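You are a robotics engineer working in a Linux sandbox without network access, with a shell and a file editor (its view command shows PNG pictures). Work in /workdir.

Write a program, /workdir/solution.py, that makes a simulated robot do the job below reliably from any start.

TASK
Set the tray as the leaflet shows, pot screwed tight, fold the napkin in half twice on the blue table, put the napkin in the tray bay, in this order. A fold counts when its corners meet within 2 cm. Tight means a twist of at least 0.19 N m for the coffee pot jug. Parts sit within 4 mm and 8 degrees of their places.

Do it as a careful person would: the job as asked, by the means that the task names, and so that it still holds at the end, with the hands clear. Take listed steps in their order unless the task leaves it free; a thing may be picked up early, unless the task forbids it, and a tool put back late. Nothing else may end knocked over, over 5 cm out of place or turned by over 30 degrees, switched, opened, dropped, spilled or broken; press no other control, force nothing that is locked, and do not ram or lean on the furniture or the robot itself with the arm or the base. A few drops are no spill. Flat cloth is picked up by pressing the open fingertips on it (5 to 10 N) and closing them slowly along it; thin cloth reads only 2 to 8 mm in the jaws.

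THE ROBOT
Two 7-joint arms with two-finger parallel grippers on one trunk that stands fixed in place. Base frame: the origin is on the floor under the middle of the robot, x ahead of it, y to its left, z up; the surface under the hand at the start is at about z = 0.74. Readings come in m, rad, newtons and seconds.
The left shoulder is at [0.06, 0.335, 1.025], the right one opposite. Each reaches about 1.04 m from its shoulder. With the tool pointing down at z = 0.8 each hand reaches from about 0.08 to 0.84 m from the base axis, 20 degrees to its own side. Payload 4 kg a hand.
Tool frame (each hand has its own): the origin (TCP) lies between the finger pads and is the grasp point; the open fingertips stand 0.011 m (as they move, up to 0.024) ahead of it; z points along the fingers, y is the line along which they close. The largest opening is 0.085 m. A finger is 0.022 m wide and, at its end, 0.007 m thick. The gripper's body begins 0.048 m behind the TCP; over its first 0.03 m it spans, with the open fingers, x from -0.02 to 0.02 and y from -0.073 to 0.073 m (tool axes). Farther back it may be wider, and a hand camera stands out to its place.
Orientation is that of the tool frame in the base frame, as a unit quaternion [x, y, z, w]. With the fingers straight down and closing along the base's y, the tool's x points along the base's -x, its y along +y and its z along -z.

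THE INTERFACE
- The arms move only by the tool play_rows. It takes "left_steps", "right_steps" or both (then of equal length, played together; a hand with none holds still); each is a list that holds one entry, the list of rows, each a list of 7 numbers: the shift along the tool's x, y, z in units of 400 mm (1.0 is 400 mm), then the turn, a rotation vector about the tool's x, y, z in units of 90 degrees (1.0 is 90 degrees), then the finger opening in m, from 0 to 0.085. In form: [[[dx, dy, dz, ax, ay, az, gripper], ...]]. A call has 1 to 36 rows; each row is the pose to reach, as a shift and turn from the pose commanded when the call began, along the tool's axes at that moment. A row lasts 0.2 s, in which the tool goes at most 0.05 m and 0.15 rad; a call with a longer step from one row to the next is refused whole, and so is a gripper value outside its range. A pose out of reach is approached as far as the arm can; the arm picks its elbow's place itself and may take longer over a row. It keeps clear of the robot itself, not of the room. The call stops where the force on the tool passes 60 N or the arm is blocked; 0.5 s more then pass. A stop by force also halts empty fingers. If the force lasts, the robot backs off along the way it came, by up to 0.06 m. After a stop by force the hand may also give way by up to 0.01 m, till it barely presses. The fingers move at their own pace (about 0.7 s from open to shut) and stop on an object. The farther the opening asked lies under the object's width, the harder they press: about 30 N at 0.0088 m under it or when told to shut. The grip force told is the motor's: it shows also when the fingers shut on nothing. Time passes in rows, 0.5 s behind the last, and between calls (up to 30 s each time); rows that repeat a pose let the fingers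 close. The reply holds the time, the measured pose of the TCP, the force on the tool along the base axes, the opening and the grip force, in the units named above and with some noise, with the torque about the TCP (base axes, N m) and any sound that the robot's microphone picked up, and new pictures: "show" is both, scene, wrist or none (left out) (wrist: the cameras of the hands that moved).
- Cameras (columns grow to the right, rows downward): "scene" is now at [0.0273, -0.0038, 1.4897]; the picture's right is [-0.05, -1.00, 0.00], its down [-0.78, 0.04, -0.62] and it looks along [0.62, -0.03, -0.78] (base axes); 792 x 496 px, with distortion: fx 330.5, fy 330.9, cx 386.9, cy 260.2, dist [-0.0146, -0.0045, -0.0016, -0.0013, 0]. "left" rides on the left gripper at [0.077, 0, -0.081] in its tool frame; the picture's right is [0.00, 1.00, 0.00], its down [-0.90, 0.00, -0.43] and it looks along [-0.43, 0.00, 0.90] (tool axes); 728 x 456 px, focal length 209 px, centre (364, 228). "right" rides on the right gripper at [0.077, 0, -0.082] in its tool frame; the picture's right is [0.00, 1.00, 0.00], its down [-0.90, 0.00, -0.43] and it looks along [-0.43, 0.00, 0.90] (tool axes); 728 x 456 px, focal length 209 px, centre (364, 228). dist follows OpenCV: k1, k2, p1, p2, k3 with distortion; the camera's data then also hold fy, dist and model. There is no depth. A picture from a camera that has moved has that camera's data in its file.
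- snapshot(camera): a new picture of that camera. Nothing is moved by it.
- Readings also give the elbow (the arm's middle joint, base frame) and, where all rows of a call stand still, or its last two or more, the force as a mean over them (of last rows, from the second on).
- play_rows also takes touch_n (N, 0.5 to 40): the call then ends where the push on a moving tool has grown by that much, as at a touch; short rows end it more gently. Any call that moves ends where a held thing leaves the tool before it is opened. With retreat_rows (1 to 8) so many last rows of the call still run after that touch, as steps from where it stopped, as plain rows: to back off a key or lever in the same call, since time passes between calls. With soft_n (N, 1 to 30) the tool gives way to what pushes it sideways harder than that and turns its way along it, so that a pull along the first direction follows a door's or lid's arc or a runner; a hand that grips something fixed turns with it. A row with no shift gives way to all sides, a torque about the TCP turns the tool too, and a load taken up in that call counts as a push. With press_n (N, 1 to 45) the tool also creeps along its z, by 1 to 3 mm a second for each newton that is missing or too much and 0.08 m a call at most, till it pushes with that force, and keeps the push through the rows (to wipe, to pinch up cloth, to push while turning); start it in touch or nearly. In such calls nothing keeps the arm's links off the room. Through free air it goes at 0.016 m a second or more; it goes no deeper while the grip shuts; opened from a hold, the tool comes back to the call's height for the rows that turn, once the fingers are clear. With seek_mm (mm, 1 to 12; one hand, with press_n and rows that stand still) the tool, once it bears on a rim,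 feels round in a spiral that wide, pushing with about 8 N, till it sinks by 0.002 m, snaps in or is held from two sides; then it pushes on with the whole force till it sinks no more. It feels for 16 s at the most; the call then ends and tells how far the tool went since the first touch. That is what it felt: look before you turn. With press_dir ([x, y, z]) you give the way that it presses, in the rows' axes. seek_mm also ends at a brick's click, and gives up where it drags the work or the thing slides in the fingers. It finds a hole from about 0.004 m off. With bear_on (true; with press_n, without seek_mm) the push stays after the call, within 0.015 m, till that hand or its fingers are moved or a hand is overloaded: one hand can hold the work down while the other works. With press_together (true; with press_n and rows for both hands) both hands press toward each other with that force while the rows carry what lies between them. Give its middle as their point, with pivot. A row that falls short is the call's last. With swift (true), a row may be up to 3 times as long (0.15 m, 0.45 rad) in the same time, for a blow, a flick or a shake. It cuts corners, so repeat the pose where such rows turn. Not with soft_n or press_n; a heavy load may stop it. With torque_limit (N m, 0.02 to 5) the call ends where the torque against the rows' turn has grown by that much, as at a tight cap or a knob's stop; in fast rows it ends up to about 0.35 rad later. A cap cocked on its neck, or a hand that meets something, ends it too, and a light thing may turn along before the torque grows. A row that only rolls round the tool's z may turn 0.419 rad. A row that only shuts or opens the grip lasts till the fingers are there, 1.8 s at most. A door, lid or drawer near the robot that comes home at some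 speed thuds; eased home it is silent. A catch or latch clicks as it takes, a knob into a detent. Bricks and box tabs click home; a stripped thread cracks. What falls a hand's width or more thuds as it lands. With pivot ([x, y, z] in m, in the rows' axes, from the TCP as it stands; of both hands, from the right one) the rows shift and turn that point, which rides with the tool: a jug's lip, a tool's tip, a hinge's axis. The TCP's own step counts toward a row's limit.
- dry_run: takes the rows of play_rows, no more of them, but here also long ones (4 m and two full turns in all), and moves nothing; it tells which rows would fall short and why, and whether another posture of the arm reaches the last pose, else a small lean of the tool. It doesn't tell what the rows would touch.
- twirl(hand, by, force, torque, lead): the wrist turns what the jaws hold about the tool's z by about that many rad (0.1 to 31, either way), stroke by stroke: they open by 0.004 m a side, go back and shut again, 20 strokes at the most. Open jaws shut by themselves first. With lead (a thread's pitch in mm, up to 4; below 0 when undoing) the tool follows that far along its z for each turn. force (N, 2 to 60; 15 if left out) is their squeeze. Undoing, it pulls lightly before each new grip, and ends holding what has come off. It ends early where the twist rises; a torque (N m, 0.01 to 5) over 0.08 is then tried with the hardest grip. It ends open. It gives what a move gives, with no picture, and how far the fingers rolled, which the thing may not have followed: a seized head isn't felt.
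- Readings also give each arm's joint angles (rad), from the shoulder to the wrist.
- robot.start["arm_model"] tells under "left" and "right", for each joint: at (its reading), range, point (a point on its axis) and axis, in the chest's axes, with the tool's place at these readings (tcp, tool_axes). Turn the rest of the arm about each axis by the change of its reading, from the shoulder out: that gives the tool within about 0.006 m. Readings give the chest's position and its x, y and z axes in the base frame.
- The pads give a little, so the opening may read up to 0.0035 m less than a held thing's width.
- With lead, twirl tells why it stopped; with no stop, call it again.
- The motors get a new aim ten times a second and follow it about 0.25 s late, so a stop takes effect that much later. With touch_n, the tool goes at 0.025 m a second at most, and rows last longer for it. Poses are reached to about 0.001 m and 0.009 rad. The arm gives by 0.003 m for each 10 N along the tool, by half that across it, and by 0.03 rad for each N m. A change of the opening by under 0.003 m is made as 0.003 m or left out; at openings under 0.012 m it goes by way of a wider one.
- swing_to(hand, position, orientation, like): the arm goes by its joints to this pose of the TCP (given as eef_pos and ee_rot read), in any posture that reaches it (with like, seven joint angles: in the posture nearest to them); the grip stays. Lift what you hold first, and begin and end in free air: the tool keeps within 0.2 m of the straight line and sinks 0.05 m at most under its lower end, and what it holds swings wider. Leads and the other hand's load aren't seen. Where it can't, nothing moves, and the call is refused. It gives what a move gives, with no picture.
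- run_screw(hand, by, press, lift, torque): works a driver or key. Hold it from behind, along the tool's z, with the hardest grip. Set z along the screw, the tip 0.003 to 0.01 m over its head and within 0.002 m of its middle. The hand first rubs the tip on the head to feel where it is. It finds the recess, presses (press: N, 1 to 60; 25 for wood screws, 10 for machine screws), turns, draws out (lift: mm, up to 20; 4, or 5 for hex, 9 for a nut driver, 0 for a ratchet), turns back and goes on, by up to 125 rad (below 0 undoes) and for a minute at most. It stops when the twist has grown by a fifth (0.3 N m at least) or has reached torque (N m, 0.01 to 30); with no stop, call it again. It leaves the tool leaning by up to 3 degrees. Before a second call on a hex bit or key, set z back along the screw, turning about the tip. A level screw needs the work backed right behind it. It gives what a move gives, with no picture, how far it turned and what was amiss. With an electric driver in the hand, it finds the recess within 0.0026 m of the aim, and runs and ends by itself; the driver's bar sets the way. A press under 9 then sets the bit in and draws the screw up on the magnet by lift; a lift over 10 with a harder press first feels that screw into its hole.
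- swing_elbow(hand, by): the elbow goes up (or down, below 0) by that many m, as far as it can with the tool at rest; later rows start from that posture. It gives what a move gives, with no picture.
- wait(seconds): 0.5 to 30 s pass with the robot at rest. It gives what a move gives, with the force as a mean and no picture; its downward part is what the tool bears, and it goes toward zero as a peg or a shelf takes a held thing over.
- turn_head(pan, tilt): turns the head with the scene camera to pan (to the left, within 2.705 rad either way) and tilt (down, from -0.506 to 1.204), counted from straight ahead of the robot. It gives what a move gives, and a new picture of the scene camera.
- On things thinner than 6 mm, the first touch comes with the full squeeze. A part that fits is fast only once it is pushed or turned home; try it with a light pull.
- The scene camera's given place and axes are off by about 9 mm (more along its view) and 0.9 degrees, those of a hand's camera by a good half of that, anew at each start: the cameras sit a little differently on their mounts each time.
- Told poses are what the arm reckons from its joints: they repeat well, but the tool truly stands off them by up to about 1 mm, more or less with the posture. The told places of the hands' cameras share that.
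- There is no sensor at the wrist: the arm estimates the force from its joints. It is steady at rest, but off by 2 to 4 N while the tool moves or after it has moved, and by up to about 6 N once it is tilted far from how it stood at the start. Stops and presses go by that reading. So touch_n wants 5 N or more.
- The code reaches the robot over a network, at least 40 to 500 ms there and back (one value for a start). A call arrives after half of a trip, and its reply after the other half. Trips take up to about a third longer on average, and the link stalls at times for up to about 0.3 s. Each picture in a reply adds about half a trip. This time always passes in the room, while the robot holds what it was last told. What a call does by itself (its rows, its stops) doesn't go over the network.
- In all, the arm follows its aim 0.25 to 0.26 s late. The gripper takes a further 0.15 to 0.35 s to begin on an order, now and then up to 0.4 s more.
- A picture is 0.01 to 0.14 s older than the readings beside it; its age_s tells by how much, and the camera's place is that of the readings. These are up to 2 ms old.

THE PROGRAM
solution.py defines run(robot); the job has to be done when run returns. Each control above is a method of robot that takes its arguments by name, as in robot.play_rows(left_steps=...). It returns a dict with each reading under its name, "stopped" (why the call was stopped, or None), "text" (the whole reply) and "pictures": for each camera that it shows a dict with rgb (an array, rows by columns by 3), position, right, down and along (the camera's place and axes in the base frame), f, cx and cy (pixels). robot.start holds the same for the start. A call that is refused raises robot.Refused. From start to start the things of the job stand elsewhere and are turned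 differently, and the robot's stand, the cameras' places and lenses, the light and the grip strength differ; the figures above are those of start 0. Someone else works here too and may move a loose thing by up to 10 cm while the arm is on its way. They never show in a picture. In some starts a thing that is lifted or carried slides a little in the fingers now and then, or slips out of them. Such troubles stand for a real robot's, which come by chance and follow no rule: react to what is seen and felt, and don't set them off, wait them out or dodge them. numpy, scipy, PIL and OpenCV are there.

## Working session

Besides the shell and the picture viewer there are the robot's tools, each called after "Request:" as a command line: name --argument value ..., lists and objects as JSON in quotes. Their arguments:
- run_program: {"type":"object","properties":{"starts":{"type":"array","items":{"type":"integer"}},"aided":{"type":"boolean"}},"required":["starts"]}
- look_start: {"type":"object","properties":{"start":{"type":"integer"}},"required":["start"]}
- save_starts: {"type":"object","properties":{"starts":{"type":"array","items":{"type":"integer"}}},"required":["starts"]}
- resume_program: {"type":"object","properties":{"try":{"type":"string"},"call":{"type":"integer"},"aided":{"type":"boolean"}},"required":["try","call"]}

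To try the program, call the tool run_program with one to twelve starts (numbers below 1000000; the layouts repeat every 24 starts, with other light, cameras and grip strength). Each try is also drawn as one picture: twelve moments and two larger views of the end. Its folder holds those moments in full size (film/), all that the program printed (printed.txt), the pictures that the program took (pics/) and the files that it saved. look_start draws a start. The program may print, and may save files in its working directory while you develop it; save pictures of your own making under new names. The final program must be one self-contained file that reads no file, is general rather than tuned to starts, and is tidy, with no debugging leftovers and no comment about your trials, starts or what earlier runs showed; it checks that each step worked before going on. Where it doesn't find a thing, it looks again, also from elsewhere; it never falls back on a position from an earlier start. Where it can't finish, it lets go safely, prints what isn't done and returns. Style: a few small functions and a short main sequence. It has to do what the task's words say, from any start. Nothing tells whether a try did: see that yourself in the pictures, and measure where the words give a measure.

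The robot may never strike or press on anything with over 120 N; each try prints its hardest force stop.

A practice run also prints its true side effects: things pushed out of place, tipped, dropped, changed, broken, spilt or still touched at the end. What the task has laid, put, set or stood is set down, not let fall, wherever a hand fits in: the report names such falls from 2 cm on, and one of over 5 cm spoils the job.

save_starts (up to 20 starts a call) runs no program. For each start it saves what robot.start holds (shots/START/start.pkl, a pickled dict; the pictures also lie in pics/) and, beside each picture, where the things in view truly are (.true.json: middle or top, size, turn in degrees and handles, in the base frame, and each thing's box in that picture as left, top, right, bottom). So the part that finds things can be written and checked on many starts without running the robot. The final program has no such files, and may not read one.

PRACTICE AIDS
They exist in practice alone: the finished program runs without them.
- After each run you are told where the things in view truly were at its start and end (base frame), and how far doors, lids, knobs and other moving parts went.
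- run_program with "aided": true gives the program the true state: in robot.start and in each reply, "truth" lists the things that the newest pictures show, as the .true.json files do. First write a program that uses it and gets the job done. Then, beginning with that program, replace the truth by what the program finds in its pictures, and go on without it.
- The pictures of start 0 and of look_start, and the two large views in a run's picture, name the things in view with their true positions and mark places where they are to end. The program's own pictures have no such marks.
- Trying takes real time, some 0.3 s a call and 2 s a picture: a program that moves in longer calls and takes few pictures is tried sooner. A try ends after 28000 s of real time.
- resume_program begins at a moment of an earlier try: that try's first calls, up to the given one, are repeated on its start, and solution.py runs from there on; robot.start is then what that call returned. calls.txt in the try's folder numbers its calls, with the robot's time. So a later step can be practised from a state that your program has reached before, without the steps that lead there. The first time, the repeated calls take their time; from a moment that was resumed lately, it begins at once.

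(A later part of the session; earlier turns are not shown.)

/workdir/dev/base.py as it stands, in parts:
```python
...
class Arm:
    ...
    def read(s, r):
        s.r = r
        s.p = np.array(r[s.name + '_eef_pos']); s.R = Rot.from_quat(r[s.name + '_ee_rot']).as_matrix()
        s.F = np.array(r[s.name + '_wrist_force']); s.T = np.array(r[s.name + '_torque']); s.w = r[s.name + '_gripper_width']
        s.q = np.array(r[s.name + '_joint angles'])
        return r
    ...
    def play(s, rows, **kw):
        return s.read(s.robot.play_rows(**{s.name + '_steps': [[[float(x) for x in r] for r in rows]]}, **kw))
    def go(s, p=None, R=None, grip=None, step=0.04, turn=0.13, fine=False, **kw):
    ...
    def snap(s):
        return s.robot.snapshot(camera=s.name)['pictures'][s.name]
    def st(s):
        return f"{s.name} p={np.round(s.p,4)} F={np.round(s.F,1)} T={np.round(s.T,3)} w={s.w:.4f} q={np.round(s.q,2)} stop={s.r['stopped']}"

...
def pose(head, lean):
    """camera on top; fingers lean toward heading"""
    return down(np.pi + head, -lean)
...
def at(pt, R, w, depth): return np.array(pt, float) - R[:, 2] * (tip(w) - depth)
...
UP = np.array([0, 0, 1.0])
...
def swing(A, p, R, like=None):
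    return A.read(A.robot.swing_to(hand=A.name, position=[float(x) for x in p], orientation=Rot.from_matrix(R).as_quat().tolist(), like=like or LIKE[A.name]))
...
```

```bash
cd /workdir; cat > dev/e4.py <<'E'
def brief(robot):
    r = robot.snapshot(camera='scene')
    d = {t['name'][-3:]: t for t in r['truth']}
    return f"jug {d['jug']['yaw']} boiler {d['ler']['yaw']} rel {(d['jug']['yaw']-d['ler']['yaw']+180)%360-180} tilt {d['jug']['tilt']} z {d['jug']['centre'][2]} tray {d['ray']['centre'][:2]}"
def hd(A): return np.degrees(np.arctan2(A.R[1, 1], A.R[0, 1])) + 90
def stroke(A, c, a, step=0.08, **kw):
    n = int(np.ceil(abs(a) / step)); up = A.R.T @ UP
    rows = [[0, 0, 0, *(up * a * (i + 1) / n / (np.pi / 2)), A.grip] for i in range(n)]
    if 'press_n' in kw: kw['press_dir'] = (-up).tolist()
    return A.play(rows, pivot=(A.R.T @ (c - A.p)).tolist(), **kw)
def run(robot):
    L, A = Arm(robot, 'left'), Arm(robot, 'right')
    A.play(A.rows(grip=0.085)); A.go(A.p + 0.04 * UP)
    c = np.array([0.6738, -0.061, 0.871]); h = np.radians(52)
    A.go(R=pose(-1.0, 0)); R = pose(h, 0.5); p = at(c, R, 0.072, 0.016)
    A.go(p + 0.045 * UP, R); A.go(p, fine=True); A.play(A.rows(grip=0.0)); print(A.st(), brief(robot))
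    def do(a, f):
        r = stroke(A, c, a, **({'press_n': f} if f else {})); T = A.T[2]
        print(a, f, 'hd', round(hd(A), 1), 'z', A.p[2], A.F, T, A.w, (r['stopped'] or '')[:80], brief(robot))
    do(0.25, 0); do(-0.5, 0); do(-0.3, 4); do(0.25, 0); do(-0.3, 8); do(0.2, 0); do(-0.3, 14); do(0.2, 0); do(0.2, 4); do(0.2, 8); do(0.2, 12); do(-0.5, 0)
E
cat dev/base.py dev/e4.py > solution.py
```

```text
(no output)
```

Request:
resume_program --try "runs/010_start2" --call 167 --aided true

```text
start 2: the program ran to its end; ended at 264 s after 32 calls; force stops 0; side effects: cafe jug is still touched; picture: runs/012_start2/film.png
truly, at the start (base frame, m): coffee pot boiler middle [0.703, 0.123, 0.772], turned -106.0 degrees; coffee funnel middle [0.445, -0.117, 0.765], turned -4.0 degrees; filter gasket middle [0.41, -0.194, 0.762], turned -89.0 degrees; coffee pot lid middle [0.6, 0.07, 0.757], turned -90.0 degrees; demitasse middle [0.424, -0.275, 0.762], turned -94.0 degrees; demitasse middle [0.419, -0.346, 0.762], turned -2.0 degrees; blue sugar bowl middle [0.447, 0.119, 0.758], turned -54.0 degrees; sugar bowl lid middle [0.522, 0.14, 0.755], turned -95.0 degrees; coffee pot jug middle [0.422, 0.011, 0.775], turned -155.0 degrees; napkin middle [0.539, 0.376, 0.74], its own corners [[0.402, 0.551, 0.741], [0.366, 0.251, 0.741], [0.667, 0.208, 0.741], [0.703, 0.508, 0.742]], 100% lying open; blue table top [0.715, 0.05, 0.74], turned -90.0 degrees; tray bay top [0.62, -0.282, 0.745], turned -90.0 degrees; funnel rest middle [0.41, -0.159, 0.759], turned -89.0 degrees; coffee tray middle [0.62, -0.2, 0.75], turned -90.0 degrees
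truly, at the end (base frame, m): coffee pot boiler middle [0.673, -0.061, 0.778], turned 68.0 degrees; coffee pot lid middle [0.6, 0.07, 0.757], turned -90.0 degrees; demitasse middle [0.424, -0.275, 0.762], turned -94.0 degrees; demitasse middle [0.419, -0.346, 0.762], turned -2.0 degrees; blue sugar bowl middle [0.447, 0.119, 0.758], turned -54.0 degrees; sugar bowl lid middle [0.522, 0.14, 0.755], turned -95.0 degrees; coffee pot jug middle [0.682, -0.055, 0.838], turned 36.0 degrees; napkin middle [0.539, 0.376, 0.74], its own corners [[0.402, 0.551, 0.741], [0.366, 0.251, 0.741], [0.667, 0.208, 0.741], [0.703, 0.508, 0.742]], 100% lying open; blue table top [0.715, 0.05, 0.74], turned -90.0 degrees; tray bay top [0.621, -0.281, 0.745], turned -90.0 degrees; coffee tray middle [0.621, -0.199, 0.75], turned -90.0 degrees; coffee tray leaflet middle [0.889, -0.183, 0.873], turned -89.0 degrees; funnel rest middle [0.41, -0.159, 0.759], turned -89.0 degrees
right p=[ 0.6739 -0.0611  0.8702] F=[-2.   1.4 -0.5] T=[-0.14 -0.42 -0.41] w=0.0728 q=[-0.2   1.   -0.98  1.41  0.83  0.69  0.04] stop=None jug 52.0 boiler 96.0 rel -44.0 tilt 0 z 0.838 tray [0.621, -0.199]
0.25 0 hd 66.5 z 0.8702 [-2.9  0.7 -1.7] -0.18 0.0728  jug 66.0 boiler 111.0 rel -45.0 tilt 0 z 0.838 tray [0.621, -0.199]
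-0.5 0 hd 38.1 z 0.8703 [-3.4  0.1 -0.6] -0.32 0.0728  jug 38.0 boiler 82.0 rel -44.0 tilt 0 z 0.838 tray [0.621, -0.199]
-0.3 4 hd 21.3 z 0.8704 [-3.2 -0.2  4.3] -0.06 0.0728  jug 21.0 boiler 65.0 rel -44.0 tilt 1 z 0.838 tray [0.621, -0.199]
0.25 0 hd 34.6 z 0.8702 [-2.3 -0.1  4.5] -0.67 0.0728  jug 34.0 boiler 79.0 rel -45.0 tilt 0 z 0.838 tray [0.621, -0.199]
-0.3 8 hd 18.5 z 0.8703 [-3.  -2.7  9.4] 0.2 0.0728  jug 18.0 boiler 63.0 rel -45.0 tilt 0 z 0.838 tray [0.621, -0.199]
0.2 0 hd 28.6 z 0.8702 [-2.9 -1.4  6.6] -0.57 0.0728  jug 28.0 boiler 71.0 rel -43.0 tilt 0 z 0.838 tray [0.621, -0.199]
-0.3 14 hd 12.6 z 0.868 [-2.2 -0.6 10.6] 0.1 0.0723  jug 17.0 boiler 62.0 rel -45.0 tilt 0 z 0.838 tray [0.621, -0.199]
0.2 0 hd 23.0 z 0.8679 [-2.1  0.2 10.6] -0.47 0.0723  jug 28.0 boiler 66.0 rel -38.0 tilt 0 z 0.838 tray [0.621, -0.199]
0.2 4 hd 34.4 z 0.868 [0.1 0.6 4.5] -0.41 0.0723  jug 39.0 boiler 69.0 rel -30.0 tilt 0 z 0.838 tray [0.621, -0.199]
0.2 8 hd 46.3 z 0.8679 [-1.  -1.5  8.8] -0.29 0.0723  jug 51.0 boiler 69.0 rel -18.0 tilt 0 z 0.838 tray [0.621, -0.199]
0.2 12 hd 57.7 z 0.8677 [-1.3 -2.4 10.9] -0.22 0.0723  jug 63.0 boiler 70.0 rel -7.0 tilt 0 z 0.838 tray [0.621, -0.199]
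-0.5 0 hd 29.9 z 0.8671 [-3.6 -1.3 10.5] -0.06 0.0723  jug 36.0 boiler 68.0 rel -32.0 tilt 0 z 0.838 tray [0.621, -0.199]
```

```bash
cd /workdir
cat > dev/e5.py <<'E'
def run(robot):
    L, A = Arm(robot, 'left'), Arm(robot, 'right')
    swing(A, [0.5, -0.3, 1.0], pose(0.5, 0.6))
    A.go([0.55, -0.12, 0.93], pose(1.57, 1.75), fine=True); print(A.st())
    swing(L, [0.55, 0.1, 0.99], pose(-1.57, 0)); L.go([0.55, 0.0, 0.99], pose(-1.57, 0), fine=True); print(L.st())
    for w in (0.085, 0.073, 0.046, 0.016, 0.0):
        L.play(L.rows(grip=w)); A.snap(); print(L.st(), L.R.round(3).tolist())
    L.go([0.55, 0.06, 0.99]); L.go([0.55, 0.06, 0.99], pose(0, 0), fine=True); A.snap();  print(L.st())
    L.go([0.55, 0.06, 0.88], pose(0, 0), fine=True); A.snap();  print(L.st())
    L.go([0.55, 0.0, 0.99], pose(0, 0), fine=True); A.snap();  print(L.st())
    L.go([0.55, 0.13, 0.9]); L.go([0.55, 0.13, 0.88], pose(-1.57, 0), fine=True); A.snap();  print(L.st())
    # finger tip reach by touching the table
    L.go([0.5, 0.5, 0.95], pose(0.3, 0)); 
    for w in (0.085, 0.046, 0.0):
        L.go([0.62, 0.54, 0.775], pose(0.3, 0), grip=w, fine=True); L.play(L.rows()); L.go([0.62, 0.54, 0.745], step=0.002, touch_n=6); L.read(robot.wait(seconds=0.5)); print(L.st())
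    L.go([0.62, 0.54, 0.8])
E
cat dev/base.py dev/e5.py > solution.py
```

```text
(no output)
```

Request:
run_program --starts '[0]'

```text
start 0: the program ran to its end; ended at 76 s after 47 calls; force stops 0; side effects: none; picture: runs/013_start0/film.png
truly, at the start (base frame, m): coffee pot boiler middle [0.812, 0.027, 0.772], turned -70.0 degrees; coffee funnel middle [0.53, -0.155, 0.779], turned -90.0 degrees; filter gasket middle [0.53, -0.225, 0.762], turned -90.0 degrees; coffee pot lid middle [0.706, 0.012, 0.757], turned -91.0 degrees; demitasse middle [0.522, -0.329, 0.762], turned 122.0 degrees; demitasse middle [0.596, -0.519, 0.762], turned -87.0 degrees; blue sugar bowl middle [0.537, 0.089, 0.758], turned -120.0 degrees; sugar bowl lid middle [0.626, 0.066, 0.755], turned -86.0 degrees; coffee pot jug middle [0.532, -0.05, 0.775], turned 90.0 degrees; napkin middle [0.713, 0.273, 0.74], its own corners [[0.57, 0.443, 0.741], [0.545, 0.141, 0.741], [0.847, 0.11, 0.741], [0.872, 0.411, 0.742]], 100% lying open; blue table top [0.815, 0.0, 0.74], turned -90.0 degrees; tray bay top [0.72, -0.332, 0.745], turned -90.0 degrees; funnel rest middle [0.53, -0.19, 0.759], turned -90.0 degrees; coffee tray middle [0.72, -0.25, 0.75], turned -90.0 degrees
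truly, at the end (base frame, m): coffee pot boiler middle [0.812, 0.027, 0.772], turned -70.0 degrees; coffee funnel middle [0.53, -0.155, 0.779], turned -90.0 degrees; filter gasket middle [0.53, -0.225, 0.762], turned -90.0 degrees; coffee pot lid middle [0.706, 0.012, 0.757], turned -91.0 degrees; demitasse middle [0.522, -0.329, 0.762], turned 122.0 degrees; demitasse middle [0.596, -0.519, 0.762], turned -87.0 degrees; blue sugar bowl middle [0.537, 0.089, 0.758], turned -120.0 degrees; sugar bowl lid middle [0.626, 0.066, 0.755], turned -86.0 degrees; coffee pot jug middle [0.532, -0.05, 0.775], turned 90.0 degrees; napkin middle [0.713, 0.273, 0.74], its own corners [[0.57, 0.443, 0.741], [0.545, 0.141, 0.741], [0.847, 0.11, 0.741], [0.872, 0.411, 0.742]], 100% lying open; blue table top [0.815, 0.0, 0.74], turned -90.0 degrees; tray bay top [0.72, -0.332, 0.745], turned -90.0 degrees; funnel rest middle [0.53, -0.19, 0.759], turned -90.0 degrees; coffee tray middle [0.72, -0.25, 0.75], turned -90.0 degrees
right p=[ 0.5506 -0.1212  0.9293] F=[ 0.9 -1.8  1.9] T=[-0.32  0.21  0.37] w=0.0851 q=[-0.79  2.18 -1.9   1.56  0.6   0.97  1.38] stop=None
left p=[ 5.497e-01 -3.000e-04  9.901e-01] F=[-0.7  0.2 -0.6] T=[-0.15 -0.01  0.21] w=0.0851 q=[ 0.19  0.96 -1.18  0.96  0.87  1.65  0.52] stop=None
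left p=[ 5.497e-01 -3.000e-04  9.900e-01] F=[-0.7  0.2 -0.7] T=[-0.14  0.    0.2 ] w=0.0851 q=[ 0.19  0.96 -1.18  0.96  0.87  1.65  0.52] stop=None [[0.001, -1.0, 0.003], [-1.0, -0.001, 0.0], [0.0, -0.003, -1.0]]
left p=[5.496e-01 5.000e-04 9.907e-01] F=[ 0.  -0.1  0.1] T=[-0.15  0.03  0.09] w=0.0733 q=[ 0.19  0.96 -1.18  0.96  0.87  1.65  0.52] stop=None [[0.001, -1.0, 0.003], [-1.0, -0.001, 0.0], [0.0, -0.003, -1.0]]
left p=[5.496e-01 5.000e-04 9.906e-01] F=[ 0.  -0.2  0.1] T=[-0.14  0.01  0.09] w=0.0465 q=[ 0.19  0.96 -1.18  0.96  0.87  1.65  0.52] stop=None [[0.001, -1.0, 0.003], [-1.0, -0.001, 0.0], [0.0, -0.003, -1.0]]
left p=[5.496e-01 5.000e-04 9.906e-01] F=[-0.1 -0.1  0.1] T=[-0.14  0.01  0.09] w=0.0165 q=[ 0.19  0.96 -1.18  0.96  0.87  1.65  0.52] stop=None [[0.001, -1.0, 0.003], [-1.0, -0.001, 0.0], [0.0, -0.003, -1.0]]
left p=[5.496e-01 5.000e-04 9.906e-01] F=[-0.1 -0.2  0.2] T=[-0.15  0.01  0.09] w=0.0000 q=[ 0.19  0.96 -1.18  0.96  0.87  1.65  0.52] stop=None [[0.001, -1.0, 0.003], [-1.0, -0.001, 0.0], [0.0, -0.003, -1.0]]
left p=[0.5506 0.0599 0.9894] F=[-0.6 -1.4 -0.4] T=[ 0.19 -0.18  0.22] w=0.0000 q=[ 0.1   0.8  -0.9   1.11  0.59  1.48 -0.88] stop=None
left p=[0.5512 0.0601 0.8797] F=[-1.  -0.3 -0.7] T=[ 0.02 -0.14  0.19] w=0.0000 q=[ 0.09  0.9  -0.86  1.3   0.68  1.24 -0.97] stop=None
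left p=[ 5.510e-01 -2.000e-04  9.901e-01] F=[-2.3  0.  -0.5] T=[-0.08 -0.45  0.48] w=0.0000 q=[ 0.26  0.86 -0.87  0.95  0.62  1.55 -0.93] stop=None
left p=[0.5504 0.1295 0.8798] F=[-1.7 -0.2  0.1] T=[-0.09 -0.1   0.26] w=0.0000 q=[-0.18  1.01 -1.21  1.43  0.95  1.35  0.49] stop=None
left p=[0.6199 0.5402 0.7504] F=[-1.6  0.4  1.1] T=[-0.08 -0.42  0.21] w=0.0851 q=[-0.7   1.14 -0.76  1.23  0.79  1.08 -0.43] stop=None
left p=[0.6201 0.5403 0.7612] F=[-1.5  0.4  0.4] T=[-0.12 -0.19  0.44] w=0.0459 q=[-0.7   1.12 -0.76  1.23  0.77  1.09 -0.42] stop=None
left p=[0.6197 0.5393 0.7633] F=[-1.3  0.1  0.4] T=[ 0.21 -0.21  0.26] w=0.0000 q=[-0.7   1.11 -0.75  1.23  0.76  1.08 -0.42] stop=None
```

```bash
cd /workdir; R=$(ls -d runs/* | tail -1); echo $R; ls $R/pics/*.png
```

```text
runs/013_start0
runs/013_start0/pics/000_left.png
runs/013_start0/pics/000_right.png
runs/013_start0/pics/000_scene.png
runs/013_start0/pics/010_right.png
runs/013_start0/pics/012_right.png
runs/013_start0/pics/015_right.png
runs/013_start0/pics/017_right.png
runs/013_start0/pics/019_right.png
runs/013_start0/pics/025_right.png
runs/013_start0/pics/028_right.png
runs/013_start0/pics/032_right.png
runs/013_start0/pics/037_right.png
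```

```bash
cd /workdir; ls dev runs v | head -120; cat dev/base.py
```

```text
dev:
base.py
e1.py
e2.py
e3.py
e4.py
e5.py
geo.py
m2.py
meas.py
mont.py
tab.py

runs:
003_start0
004_start0
005_start2
006_start2
007_start2
008_start2
009_start2
010_start2
011_start2
012_start2
013_start0

v:
a.png
b.png
c.png
cal0r.npy
tab.txt
import numpy as np, cv2, pickle
from scipy.spatial.transform import Rotation as Rot

def down(yaw=0.0, lean=0.0):
    """Tool axes: fingers down, camera on the -x side, turned by yaw about z; lean tips the fingers away from the camera's side."""
    R0 = np.diag([-1.0, 1.0, -1.0])
    return Rot.from_euler('z', yaw).as_matrix() @ Rot.from_euler('y', -lean).as_matrix() @ R0

class Arm:
    def __init__(s, robot, name):
        s.robot, s.name = robot, name
        s.grip = 0.085
        s.read(robot.start)
    def read(s, r):
        s.r = r
        s.p = np.array(r[s.name + '_eef_pos']); s.R = Rot.from_quat(r[s.name + '_ee_rot']).as_matrix()
        s.F = np.array(r[s.name + '_wrist_force']); s.T = np.array(r[s.name + '_torque']); s.w = r[s.name + '_gripper_width']
        s.q = np.array(r[s.name + '_joint angles'])
        return r
    def rows(s, p=None, R=None, grip=None, step=0.04, turn=0.13, n=None):
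        p = s.p if p is None else np.array(p, float); R = s.R if R is None else R
        if grip is not None: s.grip = grip
        d = s.R.T @ (p - s.p); a = Rot.from_matrix(s.R.T @ R).as_rotvec()
        n = n or max(1, int(np.ceil(max(np.linalg.norm(d) / step, np.linalg.norm(a) / turn))))
        return [[*(d * k / n / 0.4), *(a * k / n / (np.pi / 2)), s.grip] for k in range(1, n + 1)]
    def play(s, rows, **kw):
        return s.read(s.robot.play_rows(**{s.name + '_steps': [[[float(x) for x in r] for r in rows]]}, **kw))
    def go(s, p=None, R=None, grip=None, step=0.04, turn=0.13, fine=False, **kw):
        p = s.p if p is None else np.array(p, float); R = s.R if R is None else R
        for _ in range(5):
            rows = s.rows(p, R, grip, step, turn)
            r = s.play(rows[:36], **kw)
            if len(rows) <= 36 or r['stopped']: break
        if fine and not r['stopped']:
            r = s.play(s.rows(p, R))
        return r
    def snap(s):
        return s.robot.snapshot(camera=s.name)['pictures'][s.name]
    def st(s):
        return f"{s.name} p={np.round(s.p,4)} F={np.round(s.F,1)} T={np.round(s.T,3)} w={s.w:.4f} q={np.round(s.q,2)} stop={s.r['stopped']}"

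def truth(r, name):
    return [t for t in r['truth'] if t['name'] == name]

def pose(head, lean):
    """camera on top; fingers lean toward heading"""
    return down(np.pi + head, -lean)
def tip(w): return 0.024 - (0.057 - np.sqrt(0.057**2 - max(w/2 - 0.0063, 0)**2))
def at(pt, R, w, depth): return np.array(pt, float) - R[:, 2] * (tip(w) - depth)
def heading(arm, p): return np.arctan2(p[1] - (0.335 if arm.name == 'left' else -0.335), p[0] - 0.06)
def look(robot):
    r = robot.snapshot(camera='scene'); return r
def tell(r, *names):
    for t in r['truth']:
        if any(n in t['name'] for n in names): print('   ', t['name'], t.get('centre'), 'yaw', t.get('yaw'), 'tilt', t.get('tilt'), t.get('foot_top_z'), {k: v for k, v in t.items() if k not in ('name','centre','yaw','tilt','foot_top_z','size','box')})
UP = np.array([0, 0, 1.0])
def flip(A):
    s = 1 if A.name == 'left' else -1
    A.go([0.45, 0.35 * s, 1.0], down(1.5 * s)); A.go([0.45, 0.35 * s, 1.0], down(3.0 * s, -0.3))
LIKE = {'right': [-0.3, 0.8, -1.0, 1.5, 0.8, 1.0, -0.7], 'left': [-0.3, 0.8, -1.0, 1.5, 0.8, 1.0, -0.7]}
def swing(A, p, R, like=None):
    return A.read(A.robot.swing_to(hand=A.name, position=[float(x) for x in p], orientation=Rot.from_matrix(R).as_quat().tolist(), like=like or LIKE[A.name]))
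def find(robot, A, name, near):
    r = robot.snapshot(camera=A.name); c = [t for t in r['truth'] if t['name'] == name]
    t = min(c, key=lambda t: np.linalg.norm(np.array(t['centre'][:2]) - near[:2])); p = np.array(t['centre'][:2])
    if 'jug' in name: y = np.radians(t['yaw']); p = p - 0.010 * np.array([np.cos(y), np.sin(y)])
    return p
```

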